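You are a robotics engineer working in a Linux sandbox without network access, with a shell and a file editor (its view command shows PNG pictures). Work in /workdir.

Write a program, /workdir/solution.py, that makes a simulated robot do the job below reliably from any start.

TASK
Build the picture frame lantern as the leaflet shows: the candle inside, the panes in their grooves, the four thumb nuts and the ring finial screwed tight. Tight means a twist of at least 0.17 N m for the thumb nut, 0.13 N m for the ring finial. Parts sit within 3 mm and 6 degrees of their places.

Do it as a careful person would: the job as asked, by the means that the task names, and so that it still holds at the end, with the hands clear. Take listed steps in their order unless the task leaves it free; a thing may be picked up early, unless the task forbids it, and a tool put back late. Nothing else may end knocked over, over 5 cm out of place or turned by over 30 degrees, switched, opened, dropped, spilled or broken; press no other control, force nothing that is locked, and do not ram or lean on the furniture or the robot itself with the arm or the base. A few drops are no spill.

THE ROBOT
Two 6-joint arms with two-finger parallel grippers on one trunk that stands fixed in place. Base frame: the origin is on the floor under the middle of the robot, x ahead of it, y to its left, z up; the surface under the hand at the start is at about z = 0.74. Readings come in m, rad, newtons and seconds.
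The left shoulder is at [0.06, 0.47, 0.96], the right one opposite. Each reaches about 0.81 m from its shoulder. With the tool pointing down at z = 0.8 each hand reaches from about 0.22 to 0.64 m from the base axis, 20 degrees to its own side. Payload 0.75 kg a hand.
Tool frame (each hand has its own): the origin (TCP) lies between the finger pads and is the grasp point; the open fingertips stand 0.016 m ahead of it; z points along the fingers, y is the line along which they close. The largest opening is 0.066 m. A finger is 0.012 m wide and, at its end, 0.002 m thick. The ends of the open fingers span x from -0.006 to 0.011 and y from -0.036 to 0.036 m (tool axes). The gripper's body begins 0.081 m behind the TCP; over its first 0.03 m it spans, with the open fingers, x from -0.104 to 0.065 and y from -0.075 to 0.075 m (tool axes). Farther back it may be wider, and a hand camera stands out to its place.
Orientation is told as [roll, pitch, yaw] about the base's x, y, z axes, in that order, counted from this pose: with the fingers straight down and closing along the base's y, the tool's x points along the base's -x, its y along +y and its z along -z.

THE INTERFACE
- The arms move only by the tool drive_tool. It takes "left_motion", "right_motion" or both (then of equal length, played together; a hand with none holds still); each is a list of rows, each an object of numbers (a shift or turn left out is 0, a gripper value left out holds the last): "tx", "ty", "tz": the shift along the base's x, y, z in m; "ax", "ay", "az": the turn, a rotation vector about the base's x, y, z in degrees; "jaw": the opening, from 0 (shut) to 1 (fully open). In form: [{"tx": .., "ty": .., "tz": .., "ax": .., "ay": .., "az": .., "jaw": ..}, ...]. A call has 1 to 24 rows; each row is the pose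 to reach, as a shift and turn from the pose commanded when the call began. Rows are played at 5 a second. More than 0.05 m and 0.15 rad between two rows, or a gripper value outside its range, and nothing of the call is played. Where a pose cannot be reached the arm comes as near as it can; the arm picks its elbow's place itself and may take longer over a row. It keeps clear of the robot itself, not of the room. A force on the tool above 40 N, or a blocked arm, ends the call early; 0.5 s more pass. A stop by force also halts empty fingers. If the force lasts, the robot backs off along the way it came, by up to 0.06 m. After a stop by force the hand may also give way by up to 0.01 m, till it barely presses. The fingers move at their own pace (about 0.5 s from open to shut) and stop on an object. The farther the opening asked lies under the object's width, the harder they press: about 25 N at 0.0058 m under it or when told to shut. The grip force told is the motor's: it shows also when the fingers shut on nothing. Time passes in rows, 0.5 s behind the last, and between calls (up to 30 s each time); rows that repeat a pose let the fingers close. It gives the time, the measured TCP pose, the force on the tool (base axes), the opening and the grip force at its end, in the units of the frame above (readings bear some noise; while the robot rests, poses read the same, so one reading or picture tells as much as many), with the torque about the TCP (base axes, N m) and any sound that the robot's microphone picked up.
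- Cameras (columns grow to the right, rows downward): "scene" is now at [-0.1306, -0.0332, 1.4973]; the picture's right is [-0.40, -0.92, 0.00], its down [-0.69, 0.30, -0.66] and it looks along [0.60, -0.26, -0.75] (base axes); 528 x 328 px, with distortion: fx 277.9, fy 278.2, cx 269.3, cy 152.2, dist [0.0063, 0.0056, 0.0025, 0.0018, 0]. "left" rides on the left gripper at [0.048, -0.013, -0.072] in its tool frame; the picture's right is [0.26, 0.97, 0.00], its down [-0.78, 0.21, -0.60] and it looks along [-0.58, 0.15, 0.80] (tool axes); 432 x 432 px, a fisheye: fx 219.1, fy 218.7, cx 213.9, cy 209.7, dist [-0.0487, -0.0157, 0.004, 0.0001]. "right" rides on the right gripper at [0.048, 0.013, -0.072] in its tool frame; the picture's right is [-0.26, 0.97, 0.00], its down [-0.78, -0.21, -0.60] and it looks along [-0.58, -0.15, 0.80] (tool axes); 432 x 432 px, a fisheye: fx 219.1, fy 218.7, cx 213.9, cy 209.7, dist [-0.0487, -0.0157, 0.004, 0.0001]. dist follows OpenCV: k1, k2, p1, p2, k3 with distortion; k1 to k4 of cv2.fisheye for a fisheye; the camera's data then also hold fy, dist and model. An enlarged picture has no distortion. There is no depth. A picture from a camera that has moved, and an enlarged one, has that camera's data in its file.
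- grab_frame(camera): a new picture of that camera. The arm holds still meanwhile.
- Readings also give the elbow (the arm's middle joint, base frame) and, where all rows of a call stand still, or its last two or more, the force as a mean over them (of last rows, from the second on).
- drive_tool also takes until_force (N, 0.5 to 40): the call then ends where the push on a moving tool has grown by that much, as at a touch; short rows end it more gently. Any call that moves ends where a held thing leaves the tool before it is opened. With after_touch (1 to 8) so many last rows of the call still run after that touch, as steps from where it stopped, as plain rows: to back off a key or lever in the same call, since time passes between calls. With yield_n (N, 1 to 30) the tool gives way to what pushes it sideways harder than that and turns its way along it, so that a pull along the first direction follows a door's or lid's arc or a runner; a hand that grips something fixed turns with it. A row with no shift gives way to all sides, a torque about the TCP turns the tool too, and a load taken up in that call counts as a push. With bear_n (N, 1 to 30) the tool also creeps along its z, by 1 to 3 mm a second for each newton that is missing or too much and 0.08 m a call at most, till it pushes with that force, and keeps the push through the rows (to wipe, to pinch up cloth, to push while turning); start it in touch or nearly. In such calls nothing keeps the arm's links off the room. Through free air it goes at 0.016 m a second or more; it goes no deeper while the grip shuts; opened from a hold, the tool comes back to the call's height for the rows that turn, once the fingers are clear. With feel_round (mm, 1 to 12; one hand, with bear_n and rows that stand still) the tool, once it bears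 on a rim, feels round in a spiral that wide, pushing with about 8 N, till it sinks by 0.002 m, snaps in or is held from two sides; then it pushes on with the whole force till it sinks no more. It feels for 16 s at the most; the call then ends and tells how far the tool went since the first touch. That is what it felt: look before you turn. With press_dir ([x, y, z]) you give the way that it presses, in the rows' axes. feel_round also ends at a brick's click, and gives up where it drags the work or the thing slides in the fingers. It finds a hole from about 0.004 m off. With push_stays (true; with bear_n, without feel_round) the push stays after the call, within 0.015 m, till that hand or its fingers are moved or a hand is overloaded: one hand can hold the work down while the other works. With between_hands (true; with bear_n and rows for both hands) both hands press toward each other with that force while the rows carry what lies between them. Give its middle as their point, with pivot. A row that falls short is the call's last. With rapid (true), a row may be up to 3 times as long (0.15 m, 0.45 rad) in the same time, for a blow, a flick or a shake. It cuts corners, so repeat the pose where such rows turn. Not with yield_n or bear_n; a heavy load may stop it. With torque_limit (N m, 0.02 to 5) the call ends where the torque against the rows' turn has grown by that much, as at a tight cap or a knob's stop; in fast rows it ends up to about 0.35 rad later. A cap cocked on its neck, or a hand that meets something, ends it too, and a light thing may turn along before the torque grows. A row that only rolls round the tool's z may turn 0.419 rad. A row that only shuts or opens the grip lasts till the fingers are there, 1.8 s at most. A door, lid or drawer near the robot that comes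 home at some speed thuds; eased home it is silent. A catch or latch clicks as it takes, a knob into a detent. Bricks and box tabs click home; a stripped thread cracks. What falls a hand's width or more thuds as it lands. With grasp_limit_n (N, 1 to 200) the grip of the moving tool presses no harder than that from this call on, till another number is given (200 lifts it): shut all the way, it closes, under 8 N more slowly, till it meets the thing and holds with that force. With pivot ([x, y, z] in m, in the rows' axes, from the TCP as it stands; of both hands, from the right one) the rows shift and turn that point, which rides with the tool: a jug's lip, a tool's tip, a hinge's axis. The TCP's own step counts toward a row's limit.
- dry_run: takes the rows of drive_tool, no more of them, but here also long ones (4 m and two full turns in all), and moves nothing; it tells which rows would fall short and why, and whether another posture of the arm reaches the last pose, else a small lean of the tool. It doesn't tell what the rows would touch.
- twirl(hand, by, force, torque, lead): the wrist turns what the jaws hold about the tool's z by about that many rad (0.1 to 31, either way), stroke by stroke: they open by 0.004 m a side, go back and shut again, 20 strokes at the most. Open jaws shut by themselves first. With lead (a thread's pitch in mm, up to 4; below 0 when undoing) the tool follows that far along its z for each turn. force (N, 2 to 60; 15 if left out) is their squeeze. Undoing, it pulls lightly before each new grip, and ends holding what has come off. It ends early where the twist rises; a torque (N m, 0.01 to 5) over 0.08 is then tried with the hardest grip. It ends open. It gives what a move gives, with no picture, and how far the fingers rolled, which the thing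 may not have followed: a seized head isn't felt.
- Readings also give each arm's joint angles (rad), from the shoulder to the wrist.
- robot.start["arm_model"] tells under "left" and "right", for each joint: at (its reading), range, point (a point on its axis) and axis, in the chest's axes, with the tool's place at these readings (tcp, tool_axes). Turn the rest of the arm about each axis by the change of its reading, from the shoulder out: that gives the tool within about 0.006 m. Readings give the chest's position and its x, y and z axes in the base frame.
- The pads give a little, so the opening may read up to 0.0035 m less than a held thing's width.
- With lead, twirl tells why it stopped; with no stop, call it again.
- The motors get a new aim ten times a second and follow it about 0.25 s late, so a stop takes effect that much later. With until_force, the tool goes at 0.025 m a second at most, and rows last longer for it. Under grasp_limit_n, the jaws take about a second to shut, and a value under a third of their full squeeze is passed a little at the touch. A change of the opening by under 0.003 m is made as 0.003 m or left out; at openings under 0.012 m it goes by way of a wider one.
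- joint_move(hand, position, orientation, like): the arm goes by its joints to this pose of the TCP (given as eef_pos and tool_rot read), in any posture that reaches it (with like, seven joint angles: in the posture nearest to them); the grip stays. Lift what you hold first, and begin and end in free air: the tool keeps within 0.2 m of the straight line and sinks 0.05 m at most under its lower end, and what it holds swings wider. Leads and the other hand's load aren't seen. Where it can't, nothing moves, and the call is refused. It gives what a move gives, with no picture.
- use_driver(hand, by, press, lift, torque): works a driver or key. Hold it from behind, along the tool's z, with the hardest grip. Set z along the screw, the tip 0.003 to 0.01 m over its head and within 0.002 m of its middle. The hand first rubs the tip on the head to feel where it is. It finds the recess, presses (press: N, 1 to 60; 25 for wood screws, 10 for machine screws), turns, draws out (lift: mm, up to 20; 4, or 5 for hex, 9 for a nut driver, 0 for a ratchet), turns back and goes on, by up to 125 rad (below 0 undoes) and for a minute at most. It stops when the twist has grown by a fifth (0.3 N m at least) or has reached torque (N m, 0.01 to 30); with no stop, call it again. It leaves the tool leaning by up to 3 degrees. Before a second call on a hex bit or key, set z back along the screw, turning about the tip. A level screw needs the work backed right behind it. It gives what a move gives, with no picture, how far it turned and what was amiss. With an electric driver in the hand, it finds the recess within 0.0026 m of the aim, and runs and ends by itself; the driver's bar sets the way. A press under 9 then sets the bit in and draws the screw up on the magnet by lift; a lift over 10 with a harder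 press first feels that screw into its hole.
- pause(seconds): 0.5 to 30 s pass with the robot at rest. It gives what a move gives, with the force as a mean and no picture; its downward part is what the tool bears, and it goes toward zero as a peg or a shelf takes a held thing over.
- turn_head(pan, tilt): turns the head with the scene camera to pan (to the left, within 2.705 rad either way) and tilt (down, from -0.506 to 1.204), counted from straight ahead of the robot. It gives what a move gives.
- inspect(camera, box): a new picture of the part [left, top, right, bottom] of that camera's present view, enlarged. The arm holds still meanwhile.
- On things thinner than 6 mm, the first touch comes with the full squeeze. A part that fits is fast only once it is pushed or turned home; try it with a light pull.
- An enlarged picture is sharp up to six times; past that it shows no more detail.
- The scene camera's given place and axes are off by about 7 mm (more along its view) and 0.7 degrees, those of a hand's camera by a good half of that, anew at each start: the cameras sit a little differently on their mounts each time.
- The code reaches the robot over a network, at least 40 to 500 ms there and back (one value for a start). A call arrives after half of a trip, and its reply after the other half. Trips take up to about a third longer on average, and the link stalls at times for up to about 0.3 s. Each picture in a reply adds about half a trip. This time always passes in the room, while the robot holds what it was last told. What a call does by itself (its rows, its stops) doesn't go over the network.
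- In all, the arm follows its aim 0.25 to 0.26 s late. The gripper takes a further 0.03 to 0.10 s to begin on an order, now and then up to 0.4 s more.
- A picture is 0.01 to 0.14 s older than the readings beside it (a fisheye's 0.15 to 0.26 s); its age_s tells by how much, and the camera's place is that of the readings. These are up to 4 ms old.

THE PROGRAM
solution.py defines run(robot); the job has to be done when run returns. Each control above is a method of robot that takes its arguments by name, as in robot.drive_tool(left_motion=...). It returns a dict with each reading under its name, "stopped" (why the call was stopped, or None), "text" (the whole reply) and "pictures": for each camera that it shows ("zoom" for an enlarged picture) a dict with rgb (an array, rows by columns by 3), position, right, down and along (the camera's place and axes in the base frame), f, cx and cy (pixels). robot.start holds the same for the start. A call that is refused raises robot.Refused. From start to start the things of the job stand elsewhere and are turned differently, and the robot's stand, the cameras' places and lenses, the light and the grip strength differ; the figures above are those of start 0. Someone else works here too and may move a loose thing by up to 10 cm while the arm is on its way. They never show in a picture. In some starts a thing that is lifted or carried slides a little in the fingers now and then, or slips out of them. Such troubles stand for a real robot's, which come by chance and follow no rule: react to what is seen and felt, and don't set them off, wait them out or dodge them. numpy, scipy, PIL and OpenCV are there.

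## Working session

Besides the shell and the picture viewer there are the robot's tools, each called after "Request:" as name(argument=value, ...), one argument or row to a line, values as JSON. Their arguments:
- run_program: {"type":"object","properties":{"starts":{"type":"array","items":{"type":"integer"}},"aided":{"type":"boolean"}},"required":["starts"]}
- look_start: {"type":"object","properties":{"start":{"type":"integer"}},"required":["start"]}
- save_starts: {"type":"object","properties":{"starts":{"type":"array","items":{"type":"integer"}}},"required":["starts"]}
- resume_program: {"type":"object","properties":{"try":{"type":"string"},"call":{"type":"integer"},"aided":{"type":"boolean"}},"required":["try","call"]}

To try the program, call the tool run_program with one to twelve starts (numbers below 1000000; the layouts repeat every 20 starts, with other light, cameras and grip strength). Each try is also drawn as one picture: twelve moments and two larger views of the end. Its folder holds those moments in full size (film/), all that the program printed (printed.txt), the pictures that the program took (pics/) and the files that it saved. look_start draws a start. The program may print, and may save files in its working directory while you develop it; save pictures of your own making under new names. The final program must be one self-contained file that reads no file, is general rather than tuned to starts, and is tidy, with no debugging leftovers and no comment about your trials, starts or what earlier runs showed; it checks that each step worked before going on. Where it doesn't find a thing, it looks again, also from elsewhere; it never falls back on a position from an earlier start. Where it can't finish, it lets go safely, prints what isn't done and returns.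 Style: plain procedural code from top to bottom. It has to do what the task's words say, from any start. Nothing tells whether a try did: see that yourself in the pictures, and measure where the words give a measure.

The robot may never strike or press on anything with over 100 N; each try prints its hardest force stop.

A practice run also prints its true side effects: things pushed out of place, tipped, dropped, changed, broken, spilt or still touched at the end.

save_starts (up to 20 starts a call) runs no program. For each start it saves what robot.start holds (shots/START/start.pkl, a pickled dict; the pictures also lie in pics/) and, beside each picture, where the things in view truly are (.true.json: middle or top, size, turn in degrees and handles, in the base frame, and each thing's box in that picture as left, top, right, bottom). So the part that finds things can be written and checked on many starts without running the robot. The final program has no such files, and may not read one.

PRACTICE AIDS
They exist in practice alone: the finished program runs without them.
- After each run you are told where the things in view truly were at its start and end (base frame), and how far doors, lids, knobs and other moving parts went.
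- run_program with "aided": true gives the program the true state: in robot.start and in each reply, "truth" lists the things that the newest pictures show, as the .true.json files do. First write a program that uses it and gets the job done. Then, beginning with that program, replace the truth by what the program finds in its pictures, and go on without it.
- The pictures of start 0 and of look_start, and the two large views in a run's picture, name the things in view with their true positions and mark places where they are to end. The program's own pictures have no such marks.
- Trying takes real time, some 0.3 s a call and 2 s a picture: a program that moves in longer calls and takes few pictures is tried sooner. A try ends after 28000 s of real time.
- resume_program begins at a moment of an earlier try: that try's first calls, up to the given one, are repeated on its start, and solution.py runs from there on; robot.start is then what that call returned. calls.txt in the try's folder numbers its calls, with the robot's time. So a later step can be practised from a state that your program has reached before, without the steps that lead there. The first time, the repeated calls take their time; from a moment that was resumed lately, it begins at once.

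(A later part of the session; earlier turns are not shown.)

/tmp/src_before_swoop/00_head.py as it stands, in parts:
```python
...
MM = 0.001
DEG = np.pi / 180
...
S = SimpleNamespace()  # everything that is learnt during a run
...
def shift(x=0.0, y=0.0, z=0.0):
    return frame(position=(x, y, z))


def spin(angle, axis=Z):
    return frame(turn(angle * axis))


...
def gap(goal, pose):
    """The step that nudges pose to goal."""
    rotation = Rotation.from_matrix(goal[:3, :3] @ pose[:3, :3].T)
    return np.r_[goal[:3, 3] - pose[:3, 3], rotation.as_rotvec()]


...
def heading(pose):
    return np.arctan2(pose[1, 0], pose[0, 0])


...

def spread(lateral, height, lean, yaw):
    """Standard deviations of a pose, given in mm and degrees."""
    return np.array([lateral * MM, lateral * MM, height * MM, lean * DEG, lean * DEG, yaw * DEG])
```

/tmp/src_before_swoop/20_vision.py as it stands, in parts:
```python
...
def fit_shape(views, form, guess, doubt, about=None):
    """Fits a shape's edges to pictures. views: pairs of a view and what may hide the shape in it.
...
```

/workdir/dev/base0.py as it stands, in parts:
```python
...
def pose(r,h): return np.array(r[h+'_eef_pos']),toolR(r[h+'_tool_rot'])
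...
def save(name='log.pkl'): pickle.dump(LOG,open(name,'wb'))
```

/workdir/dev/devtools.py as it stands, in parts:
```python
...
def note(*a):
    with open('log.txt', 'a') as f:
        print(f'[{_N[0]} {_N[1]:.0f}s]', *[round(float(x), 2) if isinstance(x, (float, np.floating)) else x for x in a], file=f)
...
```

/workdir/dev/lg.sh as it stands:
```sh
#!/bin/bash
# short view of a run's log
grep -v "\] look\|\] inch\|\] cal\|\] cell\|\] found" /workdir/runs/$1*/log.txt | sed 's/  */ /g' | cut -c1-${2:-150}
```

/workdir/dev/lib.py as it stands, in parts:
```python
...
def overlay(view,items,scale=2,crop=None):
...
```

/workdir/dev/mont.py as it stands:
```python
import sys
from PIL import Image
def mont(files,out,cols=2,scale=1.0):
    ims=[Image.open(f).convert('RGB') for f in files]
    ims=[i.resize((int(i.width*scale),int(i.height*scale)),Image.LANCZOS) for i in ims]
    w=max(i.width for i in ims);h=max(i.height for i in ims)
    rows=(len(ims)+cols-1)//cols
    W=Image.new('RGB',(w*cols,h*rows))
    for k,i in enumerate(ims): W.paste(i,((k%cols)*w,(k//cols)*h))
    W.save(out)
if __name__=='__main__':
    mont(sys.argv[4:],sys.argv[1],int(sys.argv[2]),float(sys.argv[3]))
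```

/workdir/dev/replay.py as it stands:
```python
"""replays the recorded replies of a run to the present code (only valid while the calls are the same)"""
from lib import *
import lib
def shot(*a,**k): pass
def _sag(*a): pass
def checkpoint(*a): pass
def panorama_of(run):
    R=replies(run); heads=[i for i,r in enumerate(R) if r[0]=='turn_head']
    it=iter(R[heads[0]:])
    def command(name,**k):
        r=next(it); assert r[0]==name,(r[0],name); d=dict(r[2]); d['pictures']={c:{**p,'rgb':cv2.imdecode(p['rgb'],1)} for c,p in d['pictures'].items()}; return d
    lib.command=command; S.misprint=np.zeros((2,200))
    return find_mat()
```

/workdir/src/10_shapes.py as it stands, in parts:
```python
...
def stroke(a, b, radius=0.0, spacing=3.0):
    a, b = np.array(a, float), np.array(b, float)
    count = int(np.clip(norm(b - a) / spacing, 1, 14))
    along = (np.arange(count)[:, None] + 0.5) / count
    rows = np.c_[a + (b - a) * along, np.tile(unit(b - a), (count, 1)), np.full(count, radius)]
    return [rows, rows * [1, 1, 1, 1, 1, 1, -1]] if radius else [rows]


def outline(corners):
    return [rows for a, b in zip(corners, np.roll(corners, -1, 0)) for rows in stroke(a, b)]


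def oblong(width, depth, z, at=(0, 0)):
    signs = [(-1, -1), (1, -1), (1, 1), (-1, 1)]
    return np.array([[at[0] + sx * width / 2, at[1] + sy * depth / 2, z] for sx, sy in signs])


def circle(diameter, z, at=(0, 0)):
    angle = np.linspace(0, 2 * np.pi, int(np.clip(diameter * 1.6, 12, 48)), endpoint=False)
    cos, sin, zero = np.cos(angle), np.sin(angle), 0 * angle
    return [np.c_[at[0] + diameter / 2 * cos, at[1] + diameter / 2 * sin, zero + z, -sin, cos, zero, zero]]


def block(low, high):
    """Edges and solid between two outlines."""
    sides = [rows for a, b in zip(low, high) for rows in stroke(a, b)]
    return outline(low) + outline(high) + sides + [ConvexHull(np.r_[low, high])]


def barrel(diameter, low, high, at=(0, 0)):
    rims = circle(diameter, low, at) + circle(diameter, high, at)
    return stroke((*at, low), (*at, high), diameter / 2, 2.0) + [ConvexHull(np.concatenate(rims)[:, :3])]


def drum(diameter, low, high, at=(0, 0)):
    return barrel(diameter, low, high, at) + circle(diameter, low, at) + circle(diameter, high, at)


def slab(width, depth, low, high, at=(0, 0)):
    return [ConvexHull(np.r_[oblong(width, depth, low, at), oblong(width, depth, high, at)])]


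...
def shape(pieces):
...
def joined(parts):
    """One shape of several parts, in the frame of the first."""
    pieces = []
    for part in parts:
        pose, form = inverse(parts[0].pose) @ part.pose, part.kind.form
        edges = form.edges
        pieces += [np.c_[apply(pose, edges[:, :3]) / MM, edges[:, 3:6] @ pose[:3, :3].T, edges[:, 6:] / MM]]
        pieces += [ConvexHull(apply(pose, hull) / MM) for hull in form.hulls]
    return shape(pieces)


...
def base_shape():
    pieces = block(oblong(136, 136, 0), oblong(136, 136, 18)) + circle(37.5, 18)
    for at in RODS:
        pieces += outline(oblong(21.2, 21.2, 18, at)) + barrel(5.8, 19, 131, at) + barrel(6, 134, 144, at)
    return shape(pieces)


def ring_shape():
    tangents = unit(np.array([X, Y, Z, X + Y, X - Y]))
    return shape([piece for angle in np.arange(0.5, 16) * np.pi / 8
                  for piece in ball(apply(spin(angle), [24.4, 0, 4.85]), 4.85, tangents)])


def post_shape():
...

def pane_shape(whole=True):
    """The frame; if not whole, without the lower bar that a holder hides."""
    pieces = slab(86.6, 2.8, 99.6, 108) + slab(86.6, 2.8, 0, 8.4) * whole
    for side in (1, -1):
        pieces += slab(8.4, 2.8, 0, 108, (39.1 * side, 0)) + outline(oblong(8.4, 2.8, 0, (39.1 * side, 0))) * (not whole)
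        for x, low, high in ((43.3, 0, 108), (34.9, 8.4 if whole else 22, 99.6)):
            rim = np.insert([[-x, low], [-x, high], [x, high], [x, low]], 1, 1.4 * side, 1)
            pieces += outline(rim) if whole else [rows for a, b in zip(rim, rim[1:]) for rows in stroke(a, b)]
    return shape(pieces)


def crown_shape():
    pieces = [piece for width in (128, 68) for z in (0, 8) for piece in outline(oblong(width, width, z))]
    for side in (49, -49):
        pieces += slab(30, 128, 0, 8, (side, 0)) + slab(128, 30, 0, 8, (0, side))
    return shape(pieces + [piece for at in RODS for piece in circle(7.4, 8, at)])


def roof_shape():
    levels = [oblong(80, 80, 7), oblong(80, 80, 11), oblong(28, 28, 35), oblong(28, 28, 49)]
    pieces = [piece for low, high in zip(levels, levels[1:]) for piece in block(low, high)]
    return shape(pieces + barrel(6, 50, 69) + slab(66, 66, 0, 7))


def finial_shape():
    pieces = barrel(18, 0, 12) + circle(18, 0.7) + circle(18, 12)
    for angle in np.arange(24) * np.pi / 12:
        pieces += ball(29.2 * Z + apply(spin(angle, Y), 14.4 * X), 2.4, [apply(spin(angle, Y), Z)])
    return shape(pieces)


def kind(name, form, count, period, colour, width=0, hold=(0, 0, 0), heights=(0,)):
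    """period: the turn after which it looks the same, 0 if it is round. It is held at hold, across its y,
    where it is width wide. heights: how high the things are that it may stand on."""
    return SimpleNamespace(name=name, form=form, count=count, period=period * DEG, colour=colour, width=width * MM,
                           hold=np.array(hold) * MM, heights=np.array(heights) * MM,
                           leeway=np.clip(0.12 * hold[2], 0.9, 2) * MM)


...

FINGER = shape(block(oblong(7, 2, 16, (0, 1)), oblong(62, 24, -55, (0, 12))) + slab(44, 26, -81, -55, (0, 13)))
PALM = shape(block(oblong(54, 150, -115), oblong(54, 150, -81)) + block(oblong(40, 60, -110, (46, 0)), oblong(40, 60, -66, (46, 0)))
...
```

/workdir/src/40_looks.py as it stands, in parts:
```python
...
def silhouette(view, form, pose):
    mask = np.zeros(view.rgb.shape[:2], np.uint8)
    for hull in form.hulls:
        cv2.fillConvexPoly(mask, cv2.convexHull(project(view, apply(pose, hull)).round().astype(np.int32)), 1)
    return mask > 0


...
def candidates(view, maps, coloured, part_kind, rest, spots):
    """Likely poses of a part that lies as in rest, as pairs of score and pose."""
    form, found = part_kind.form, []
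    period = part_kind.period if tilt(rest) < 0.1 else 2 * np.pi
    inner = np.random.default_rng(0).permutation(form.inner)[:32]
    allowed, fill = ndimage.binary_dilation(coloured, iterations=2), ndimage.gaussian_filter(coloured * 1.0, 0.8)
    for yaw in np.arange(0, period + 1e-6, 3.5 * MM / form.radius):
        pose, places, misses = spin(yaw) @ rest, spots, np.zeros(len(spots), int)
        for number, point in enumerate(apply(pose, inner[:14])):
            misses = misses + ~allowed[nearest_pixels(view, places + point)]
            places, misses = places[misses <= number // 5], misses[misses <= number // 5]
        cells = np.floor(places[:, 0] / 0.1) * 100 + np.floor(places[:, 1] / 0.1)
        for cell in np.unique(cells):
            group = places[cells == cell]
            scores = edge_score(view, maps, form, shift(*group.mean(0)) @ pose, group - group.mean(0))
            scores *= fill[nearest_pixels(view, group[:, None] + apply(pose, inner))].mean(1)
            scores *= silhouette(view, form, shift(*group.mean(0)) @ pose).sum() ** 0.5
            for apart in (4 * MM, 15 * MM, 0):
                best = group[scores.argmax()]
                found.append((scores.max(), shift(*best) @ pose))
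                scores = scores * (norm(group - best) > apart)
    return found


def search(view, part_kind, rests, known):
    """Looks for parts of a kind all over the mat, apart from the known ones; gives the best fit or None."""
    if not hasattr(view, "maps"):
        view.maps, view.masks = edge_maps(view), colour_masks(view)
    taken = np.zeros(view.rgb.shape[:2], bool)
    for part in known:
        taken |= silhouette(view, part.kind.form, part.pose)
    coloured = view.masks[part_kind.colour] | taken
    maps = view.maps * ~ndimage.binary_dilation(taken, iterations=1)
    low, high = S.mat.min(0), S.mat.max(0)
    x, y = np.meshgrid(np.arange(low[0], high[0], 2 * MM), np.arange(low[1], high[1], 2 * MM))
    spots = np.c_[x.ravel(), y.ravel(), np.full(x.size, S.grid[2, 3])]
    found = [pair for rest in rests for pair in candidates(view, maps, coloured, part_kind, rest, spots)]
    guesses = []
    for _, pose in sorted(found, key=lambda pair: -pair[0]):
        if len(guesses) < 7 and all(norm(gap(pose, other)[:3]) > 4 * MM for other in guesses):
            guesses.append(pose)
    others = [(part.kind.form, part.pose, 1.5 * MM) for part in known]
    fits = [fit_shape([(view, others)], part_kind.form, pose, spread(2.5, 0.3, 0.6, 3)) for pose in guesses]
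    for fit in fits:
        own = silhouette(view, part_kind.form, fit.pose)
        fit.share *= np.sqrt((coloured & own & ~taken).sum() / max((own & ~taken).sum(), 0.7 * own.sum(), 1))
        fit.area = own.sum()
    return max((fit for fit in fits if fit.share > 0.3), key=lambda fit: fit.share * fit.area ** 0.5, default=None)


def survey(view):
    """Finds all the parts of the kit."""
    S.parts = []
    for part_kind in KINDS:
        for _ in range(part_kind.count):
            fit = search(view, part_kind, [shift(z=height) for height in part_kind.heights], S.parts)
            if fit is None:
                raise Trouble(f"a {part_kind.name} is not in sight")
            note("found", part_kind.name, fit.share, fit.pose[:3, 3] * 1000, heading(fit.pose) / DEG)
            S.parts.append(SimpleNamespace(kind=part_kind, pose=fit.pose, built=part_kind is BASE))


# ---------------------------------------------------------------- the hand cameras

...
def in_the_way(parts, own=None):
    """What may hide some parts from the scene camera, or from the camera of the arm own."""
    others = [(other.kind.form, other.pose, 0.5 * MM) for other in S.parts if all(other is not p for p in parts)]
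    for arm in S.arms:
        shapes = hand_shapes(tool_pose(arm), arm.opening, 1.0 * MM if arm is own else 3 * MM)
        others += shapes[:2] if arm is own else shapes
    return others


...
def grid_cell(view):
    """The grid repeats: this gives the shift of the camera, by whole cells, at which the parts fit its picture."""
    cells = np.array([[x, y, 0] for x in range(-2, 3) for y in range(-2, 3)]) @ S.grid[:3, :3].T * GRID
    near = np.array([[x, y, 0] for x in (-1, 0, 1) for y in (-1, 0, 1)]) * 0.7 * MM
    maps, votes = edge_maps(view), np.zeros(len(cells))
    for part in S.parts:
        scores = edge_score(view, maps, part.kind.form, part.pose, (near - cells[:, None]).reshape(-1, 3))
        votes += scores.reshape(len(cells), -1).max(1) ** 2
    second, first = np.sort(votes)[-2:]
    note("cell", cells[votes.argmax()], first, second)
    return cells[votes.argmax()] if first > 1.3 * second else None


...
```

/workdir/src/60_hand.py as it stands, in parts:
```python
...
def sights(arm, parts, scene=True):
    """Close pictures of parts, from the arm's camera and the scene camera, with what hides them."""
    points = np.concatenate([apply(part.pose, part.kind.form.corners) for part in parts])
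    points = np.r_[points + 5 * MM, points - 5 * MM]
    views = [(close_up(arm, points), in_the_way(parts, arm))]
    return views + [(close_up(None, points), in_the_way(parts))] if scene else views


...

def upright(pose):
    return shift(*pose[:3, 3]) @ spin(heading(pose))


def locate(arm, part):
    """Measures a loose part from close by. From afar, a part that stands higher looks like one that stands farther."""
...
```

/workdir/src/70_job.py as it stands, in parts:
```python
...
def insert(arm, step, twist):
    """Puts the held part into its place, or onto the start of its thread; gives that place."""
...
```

Request:
resume_program(
  try="032_start4",
  call=66,
)

```text
start 4: the program crashed; ended at 192 s after 59 calls; force stops 0; side effects: none; picture: runs/033_start4/film.png
truly, at the start (base frame, m): candle cup middle [0.353, 0.108, 0.759], turned -90.0 degrees; beaded ring middle [0.383, 0.008, 0.761], turned -90.0 degrees; unlit candle middle [0.353, 0.188, 0.776], turned -90.0 degrees; grooved post middle [0.368, -0.297, 0.804], turned -90.0 degrees; framed pane middle [0.488, -0.316, 0.8], turned 0.0 degrees; grooved post middle [0.368, -0.357, 0.804], turned -90.0 degrees; framed pane middle [0.488, -0.371, 0.8], turned 0.0 degrees; grooved post middle [0.368, -0.417, 0.804], turned -90.0 degrees; framed pane middle [0.488, -0.426, 0.8], turned 0.0 degrees; grooved post middle [0.368, -0.477, 0.804], turned -90.0 degrees; framed pane middle [0.488, -0.481, 0.8], turned 0.0 degrees; lantern crown plate middle [0.478, 0.158, 0.762], turned -90.0 degrees; lantern roof middle [0.498, 0.008, 0.781], turned -90.0 degrees; round hood middle [0.288, 0.008, 0.752], turned -90.0 degrees; thumb nut middle [0.283, -0.297, 0.754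], turned -90.0 degrees; thumb nut middle [0.283, -0.357, 0.754], turned -90.0 degrees
truly, at the end (base frame, m): candle cup middle [0.353, 0.108, 0.759], turned -90.0 degrees; beaded ring middle [0.383, 0.008, 0.761], turned -90.0 degrees; unlit candle middle [0.353, 0.188, 0.776], turned -90.0 degrees; grooved post middle [0.368, -0.297, 0.804], turned -90.0 degrees; framed pane middle [0.299, -0.173, 0.747], turned -1.0 degrees; grooved post middle [0.368, -0.357, 0.804], turned -90.0 degrees; framed pane middle [0.488, -0.372, 0.8], turned 0.0 degrees; grooved post middle [0.368, -0.417, 0.804], turned -90.0 degrees; framed pane middle [0.488, -0.427, 0.8], turned 0.0 degrees; grooved post middle [0.368, -0.477, 0.804], turned -90.0 degrees; framed pane middle [0.488, -0.482, 0.8], turned 0.0 degrees; lantern crown plate middle [0.478, 0.158, 0.762], turned -90.0 degrees; lantern roof middle [0.498, 0.008, 0.781], turned -90.0 degrees; round hood middle [0.288, 0.008, 0.752], turned -90.0 degrees; thumb nut middle [0.283, -0.297, 0.754], turned -90.0 degrees; thumb nut middle [0.283, -0.357, 0.754], turned -90.0 degrees
Traceback (most recent call last):
  File "solution.py", line 1658, in run
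    fit=search(v,PANE,[shift(z=1.4*MM)@spin(np.pi/2,X)],others); note('after',fit.share,apply(fit.pose,PANE.form.middle)*1000,fit.pose[:3,2]); part.pose=fit.pose; checkpoint('dragged')
                                                                              ^^^^^^^^^
AttributeError: 'NoneType' object has no attribute 'share'
```

```bash
cd /workdir; dev/lg.sh 033_start4 200 | tail -45; ls runs/033_start4/*.jpg; python3 dev/mont.py /tmp/m.png 3 1 runs/033_start4/0*.jpg
```

```text
[66 0s] yaw -1.56 False
[71 136s] fit pane [0.62 0.76] [-0.17 -0.03 -0.21 1.62 -1.37 -2.69]
[71 136s] pane [ 299.68 -184.17 750.97] [-0.01 1. 0.01]
[72 138s] settle 0 [ 1.47 -1.23 0.86 -3.06 0.81 -8.31] [ 0.45 -2.1 -0.58 -1.91 -1.19 3.57]
[73 140s] settle 1 [ 1.02 -1.01 0.3 0.18 2.79 -1.86] [-2.2 -2.05 -1.54 -0.09 0.75 0.79]
[74 141s] settle 2 [-0.52 -0.12 0.05 -2.15 0.09 -2.25] [-1.37 -2.23 -1.3 -1.25 1.69 3.76]
[76 143s] TOUCH mat [np.float64(-0.09), np.float64(-0.09)] [-2.6 -4.5 10.2]
[79 147s] settle 0 [-0.76 1.2 0.41 -1.81 -0.73 5.22] [ 1.11 -1.99 -2.97 -2.74 3.63 4.15]
[80 148s] settle 1 [ 0.58 0.78 -0.08 -0.14 1.39 -1.82] [ 0.93 -0.25 -6.25 -1.92 5.75 4.49]
[82 150s] TOUCH bar [np.float64(2.87), np.float64(2.87)] [-2.5 -4.7 18. ]
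[85 154s] settle 0 [-0.52 -0.52 0.32 2.44 -0.47 -3.63] [ 0.65 -2.32 -3.02 -0.89 3.31 5.65]
[87 156s] TOUCH glass [np.float64(2.85), np.float64(2.84)] [-3.2 -5.8 16.8]
[92 157s] fit pane [0.68 0.77] [ 0.29 0.37 -0.11 1.16 -0.73 0.72]
[92 157s] pane [ 299.93 -183.8 750.92] [-0.01 1. 0.01]
[94 161s] settle 0 [ 0.21 0.29 0.52 0.96 -3.4 -0.76] [ 1.3 -3.44 -2.28 -2.52 1.89 7.88]
[96 163s] DOWN [np.float64(2.64), np.float64(2.59)] [-0.7 -1.6 11.8]
[98 166s] PINCH 0.2 3.3 [np.float64(2.58), np.float64(2.58)]
[100 168s] LIFT 0.0 0.2
[105 170s] fit pane [0.71 0.76] [ 2.37 2.37 0.27 -2.22 1.67 -7.3 ]
[105 170s] pane [ 302.69 -181.43 751.08] [-0. 1. 0.01]
[106 172s] settle 0 [ 0.3 -1.14 -1.36 -0.61 2.33 4.1 ] [-0.75 -1.62 -1.51 -1.19 0.53 2.36]
[107 174s] settle 1 [ 1.86 1.35 0.88 3.47 -1.1 3.08] [-2.1 -1.12 -5.41 0.18 1.83 -1.9 ]
[108 176s] settle 2 [-0.64 0.73 0.22 -0.55 -3.79 1.83] [ 0.57 -1.86 -4.65 -2.91 0.58 2.05]
[110 178s] PRESS [np.float64(2.98), np.float64(2.78)] [-0.7 -2.7 17.6]
[111 180s] DRAG [ 13.89 -4.91 5.11 6.15 -16.8 -16.98] [ 3.2 -7.4 10.9]
runs/033_start4/0077_mat.jpg
runs/033_start4/0083_bar.jpg
runs/033_start4/0088_glass.jpg
runs/033_start4/0099_pinch.jpg
runs/033_start4/0101_lift.jpg
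runs/033_start4/0113_drag.jpg
runs/033_start4/dragged.jpg
```

View /tmp/m.png

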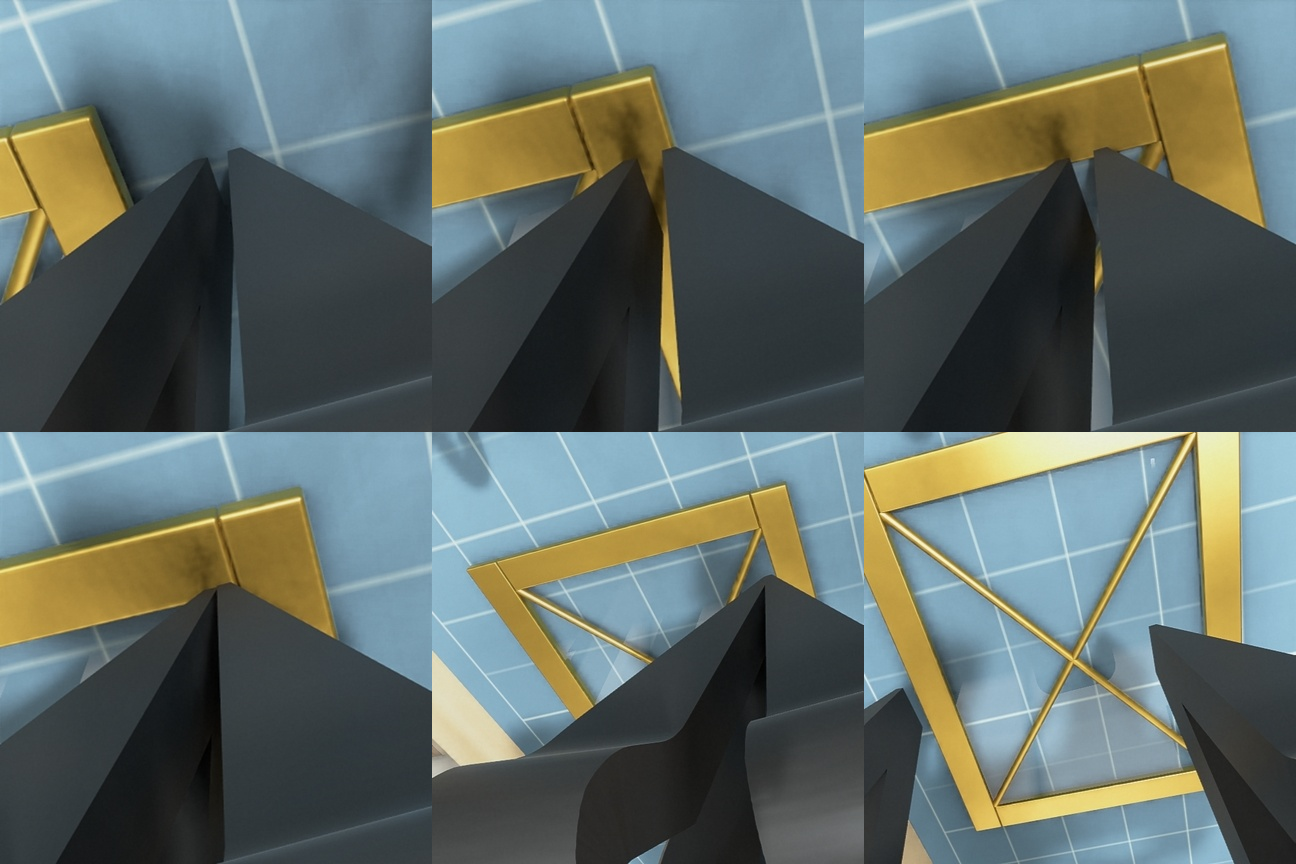

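```bash
cd /workdir; python3 - <<'E'
p='src/10_shapes.py'; s=open(p).read()
a=s.index('def pane_shape('); b=s.index('def crown_shape(')
s=s[:a]+'''def pane_shape(whole=True):
    """The frame and its wires; if not whole, without what a holder hides."""
    pieces = slab(86.6, 2.8, 99.6, 108) + slab(86.6, 2.8, 0, 8.4) * whole
    for side in (1, -1):
        pieces += slab(8.4, 2.8, 0, 108, (39.1 * side, 0))
        pieces += stroke((-33 * side, 0, 11), (33 * side, 0, 97), 0.9, 12) if whole else outline(oblong(8.4, 2.8, 0, (39.1 * side, 0)))
        for x, low, high in ((43.3, 0, 108), (34.9, 8.4 if whole else 22, 99.6)):
            rim = np.insert([[-x, low], [-x, high], [x, high], [x, low]], 1, 1.4 * side, 1)
            pieces += outline(rim) if whole else [rows for a, b in zip(rim, rim[1:]) for rows in stroke(a, b)]
    return shape(pieces)


'''+s[b:]
a=s.index('def kind('); b=s.index('FINGER = ')
s=s[:a]+'''def bars_shape(*bars):
    return shape([piece for width, depth, height, at in bars
                  for piece in block(oblong(width, depth, 0, at), oblong(width, depth, height, at))])


def hold(x, y, z, width, yaw=0, lean=0, scope=180):
    """A place to hold a part, across the y of its pose. The hand may lean by scope from lean, about that y."""
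    return SimpleNamespace(pose=shift(x * MM, y * MM, z * MM) @ spin(yaw * DEG) @ spin(lean * DEG, Y),
                           width=width * MM, scope=scope * DEG)


def kind(name, form, period, colour="pale", count=1, holds=(), rack=None, raised=0, reversible=False):
    """period: the turn after which it looks the same, 0 if it is round. It comes on a rack, raised by so much."""
    return SimpleNamespace(name=name, form=form, bulk=form, racked=form, period=period * DEG, colour=colour, count=count,
                           holds=holds, rack=rack, raised=raised * MM, reversible=reversible)


HOLDER = kind("pane holder", bars_shape((68, 7, 20, (0, 5.4)), (68, 7, 20, (0, -5.4))), 180)
CROSS = kind("cross", bars_shape((70, 10, 10, (0, 0)), (10, 70, 10, (0, 0))), 90)
BARS = kind("pair of bars", bars_shape((10, 139, 12, (20, 0)), (10, 139, 12, (-20, 0))), 180)
PEG = kind("peg", shape(drum(5, 0, 17)), 0)

BASE = kind("base", base_shape(), 90)
CROWN = kind("crown plate", crown_shape(), 90, holds=[hold(0, 49, 6.5, 30), hold(0, 49, 6.5, 30, 180)],
             rack=BARS, raised=12, reversible=True)
ROOF = kind("roof", roof_shape(), 90, "dark", holds=[hold(0, 0, 42, 28)])
POST = kind("post", post_shape(), 90, "dark", 4, [hold(0, 0, 62, 20)], PEG, reversible=True)
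PANE = kind("pane", pane_shape(), 180, "brass", 4, [hold(0, 0, 100, 3, scope=55)], HOLDER, reversible=True)
RING = kind("beaded ring", ring_shape(), 22.5, holds=[hold(0, 0, 6.5, 57)], rack=CROSS, raised=10, reversible=True)
CANDLE = kind("candle", shape(drum(28, 0, 59)), 0, holds=[hold(0, 0, 40, 28)])
HOOD = kind("hood", shape(drum(46, 0, 8) + circle(9.4, 12)), 0, holds=[hold(0, 0, 6.5, 46)])
CUP = kind("candle cup", shape(drum(36, 0, 26) + circle(31.5, 26)), 0, "brass", holds=[hold(0, 0, 14, 36)])
FINIAL = kind("ring finial", finial_shape(), 180, "brass", holds=[hold(0, 0, 7.5, 18)])
NUT = kind("thumb nut", shape(barrel(22, 0, 13) + circle(22, 0.7) + circle(22, 13)), 0, "brass", 4, [hold(0, 0, 7.5, 22)])
KINDS = [BASE, CROWN, ROOF, POST, PANE, RING, CANDLE, HOOD, CUP, FINIAL, NUT]
PANE.racked, PANE.bulk = pane_shape(False), bars_shape((86.6, 2.8, 108, (0, 0)))

'''+s[b:]
open(p,'w').write(s)

p='src/40_looks.py'; s=open(p).read()
s=s.replace("form, found = part_kind.form, []","form, found = part_kind.racked, []")
s=s.replace("fits = [fit_shape([(view, others)], part_kind.form, pose,","fits = [fit_shape([(view, others)], part_kind.racked, pose,").replace("own = silhouette(view, part_kind.form, fit.pose)","own = silhouette(view, part_kind.racked, fit.pose)")
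a=s.index('def survey('); b=s.index('# ---------------------------------------------------------------- the hand cameras')
s=s[:a]+'''def new_part(part_kind, pose, **state):
    S.parts.append(SimpleNamespace(**{"kind": part_kind, "pose": pose, "built": part_kind is BASE, "lost": False,
                                      "heights": [pose[2, 3]], **state}))


def known(*apart):
    """The parts whose places are known, apart from some."""
    return [part for part in S.parts if not part.lost and all(part is not other for other in apart)]


def find_rack(view, part):
    """Looks for the rack that a part comes on."""
    rack, others = part.kind.rack, [(other.kind.form, other.pose, 0.5 * MM) for other in known()]
    floor = shift(z=S.grid[2, 3] - part.pose[2, 3]) @ upright(part.pose)
    if rack is PEG:
        return new_part(PEG, floor)
    yaws = np.arange(0, rack.period - 1e-6, 15 * DEG if rack is CROSS else part.kind.period)
    fit = max((fit_shape([(view, others)], rack.form, floor @ spin(yaw), spread(3, 0.2, 0.2, 4)) for yaw in yaws),
              key=lambda fit: fit.share)
    note("rack", rack.name, fit.share, gap(fit.pose, floor) * 1000)
    if fit.share > 0.3:
        new_part(rack, upright(fit.pose))


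def survey(view):
    """Finds the parts of the kit and their racks. A part that is not found counts as lost."""
    S.parts = []
    for part_kind in KINDS:
        heights = np.unique([0, part_kind.raised])
        for _ in range(part_kind.count):
            fit = search(view, part_kind, [shift(z=height) for height in heights], known())
            if fit is None:
                new_part(part_kind, shift(*S.mat.mean(0)), lost=True)
            else:
                note("found", part_kind.name, fit.share, fit.pose[:3, 3] * 1000, heading(fit.pose) / DEG)
                new_part(part_kind, fit.pose, heights=S.grid[2, 3] + heights)
    for part in known():
        if part.kind.rack is not None:
            find_rack(view, part)


'''+s[b:]
s=s.replace("def search(view, part_kind, rests, known):","def search(view, part_kind, rests, parts):").replace("    for part in known:\n","    for part in parts:\n").replace("for part in known]","for part in parts]").replace("apart from the known ones;","apart from some known parts;")
s=s.replace("for other in S.parts if all(other is not p for p in parts)]","for other in known(*parts)]")
s=s.replace("    for part in S.parts:\n        scores = edge_score","    for part in known():\n        scores = edge_score")
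open(p,'w').write(s)

p='src/00_head.py'; s=open(p).read()
s=s.replace('def spread(','def upright(pose):\n    return shift(*pose[:3, 3]) @ spin(heading(pose))\n\n\ndef spread(')
open(p,'w').write(s)
p='src/60_hand.py'; s=open(p).read()
s=s.replace('def upright(pose):\n    return shift(*pose[:3, 3]) @ spin(heading(pose))\n\n\n','')
open(p,'w').write(s)
E
cd dev; cat > t1.py <<'E'
from replay import *
for run in sys.argv[1:]:
    v=panorama_of(run); t=time.time()
    out=[]; lib.note=lambda *a: out.append(a)
    survey(v)
    print(run,round(time.time()-t),' '.join(f"{a[1][-4:]}:{a[2]:.2f}" for a in out if a[0]=='found'))
    for a in out:
        if a[0]=='rack': print('  ',*a[1:])
    Image.fromarray(overlay(v,[(p.kind.form,p.pose,[(o.kind.form,o.pose,0) for o in known(p)]) for p in known()],1.4)).save('/tmp/m.png')
E
python3 t1.py 025_start1 031_start4
```

```text
025_start1 39 base:0.82 late:0.85 roof:0.76 post:0.84 post:0.84 post:0.83 post:0.80 pane:0.65 pane:0.64 pane:0.62 pane:0.56 ring:0.45 ndle:0.70 hood:0.71  cup:0.68 nial:0.64  nut:0.59  nut:0.58  nut:0.56  nut:0.56
   pair of bars 0.7529121462864389 [-0.21  0.07  0.    0.11  0.15  2.52]
   pane holder 0.8053287175213841 [ 0.83 -1.27  0.01 -0.26 -0.28  4.07]
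   pane holder 0.7513178969463419 [ 0.5  -0.99  0.01 -0.31 -0.4   1.03]
   pane holder 0.7422644631222844 [-0.23 -0.38  0.   -0.25 -0.5   4.61]
   pane holder 0.6953847490006653 [-0.28 -0.45  0.   -0.39 -0.49  3.21]
   cross 0.40044912383091935 [  -0.42   -0.12   -0.     -0.01   -0.01 1336.86]
031_start4 38 base:0.82 late:0.87 roof:0.78 post:0.86 post:0.86 post:0.81 post:0.84 pane:0.65 pane:0.66 pane:0.61 pane:0.62 ring:0.52 ndle:0.71 hood:0.72  cup:0.71 nial:0.63  nut:0.62  nut:0.63  nut:0.60  nut:0.60
   pair of bars 0.7337676144501092 [-0.25 -0.01  0.    0.33  0.35  3.16]
   pane holder 0.7353107629702702 [ 0.87 -1.1   0.01 -0.21 -0.03  4.11]
   pane holder 0.7674156535243262 [ 1.16 -1.6   0.01 -0.28 -0.18  1.34]
   pane holder 0.738564436806494 [ 0.96 -1.39  0.01 -0.19 -0.3   4.04]
   pane holder 0.6911209163814237 [-0.39 -0.32 -0.   -0.46 -0.51  3.63]
   cross 0.3247878586004327 [  -0.9    -0.79   -0.      0.14    0.01 1385.24]
```

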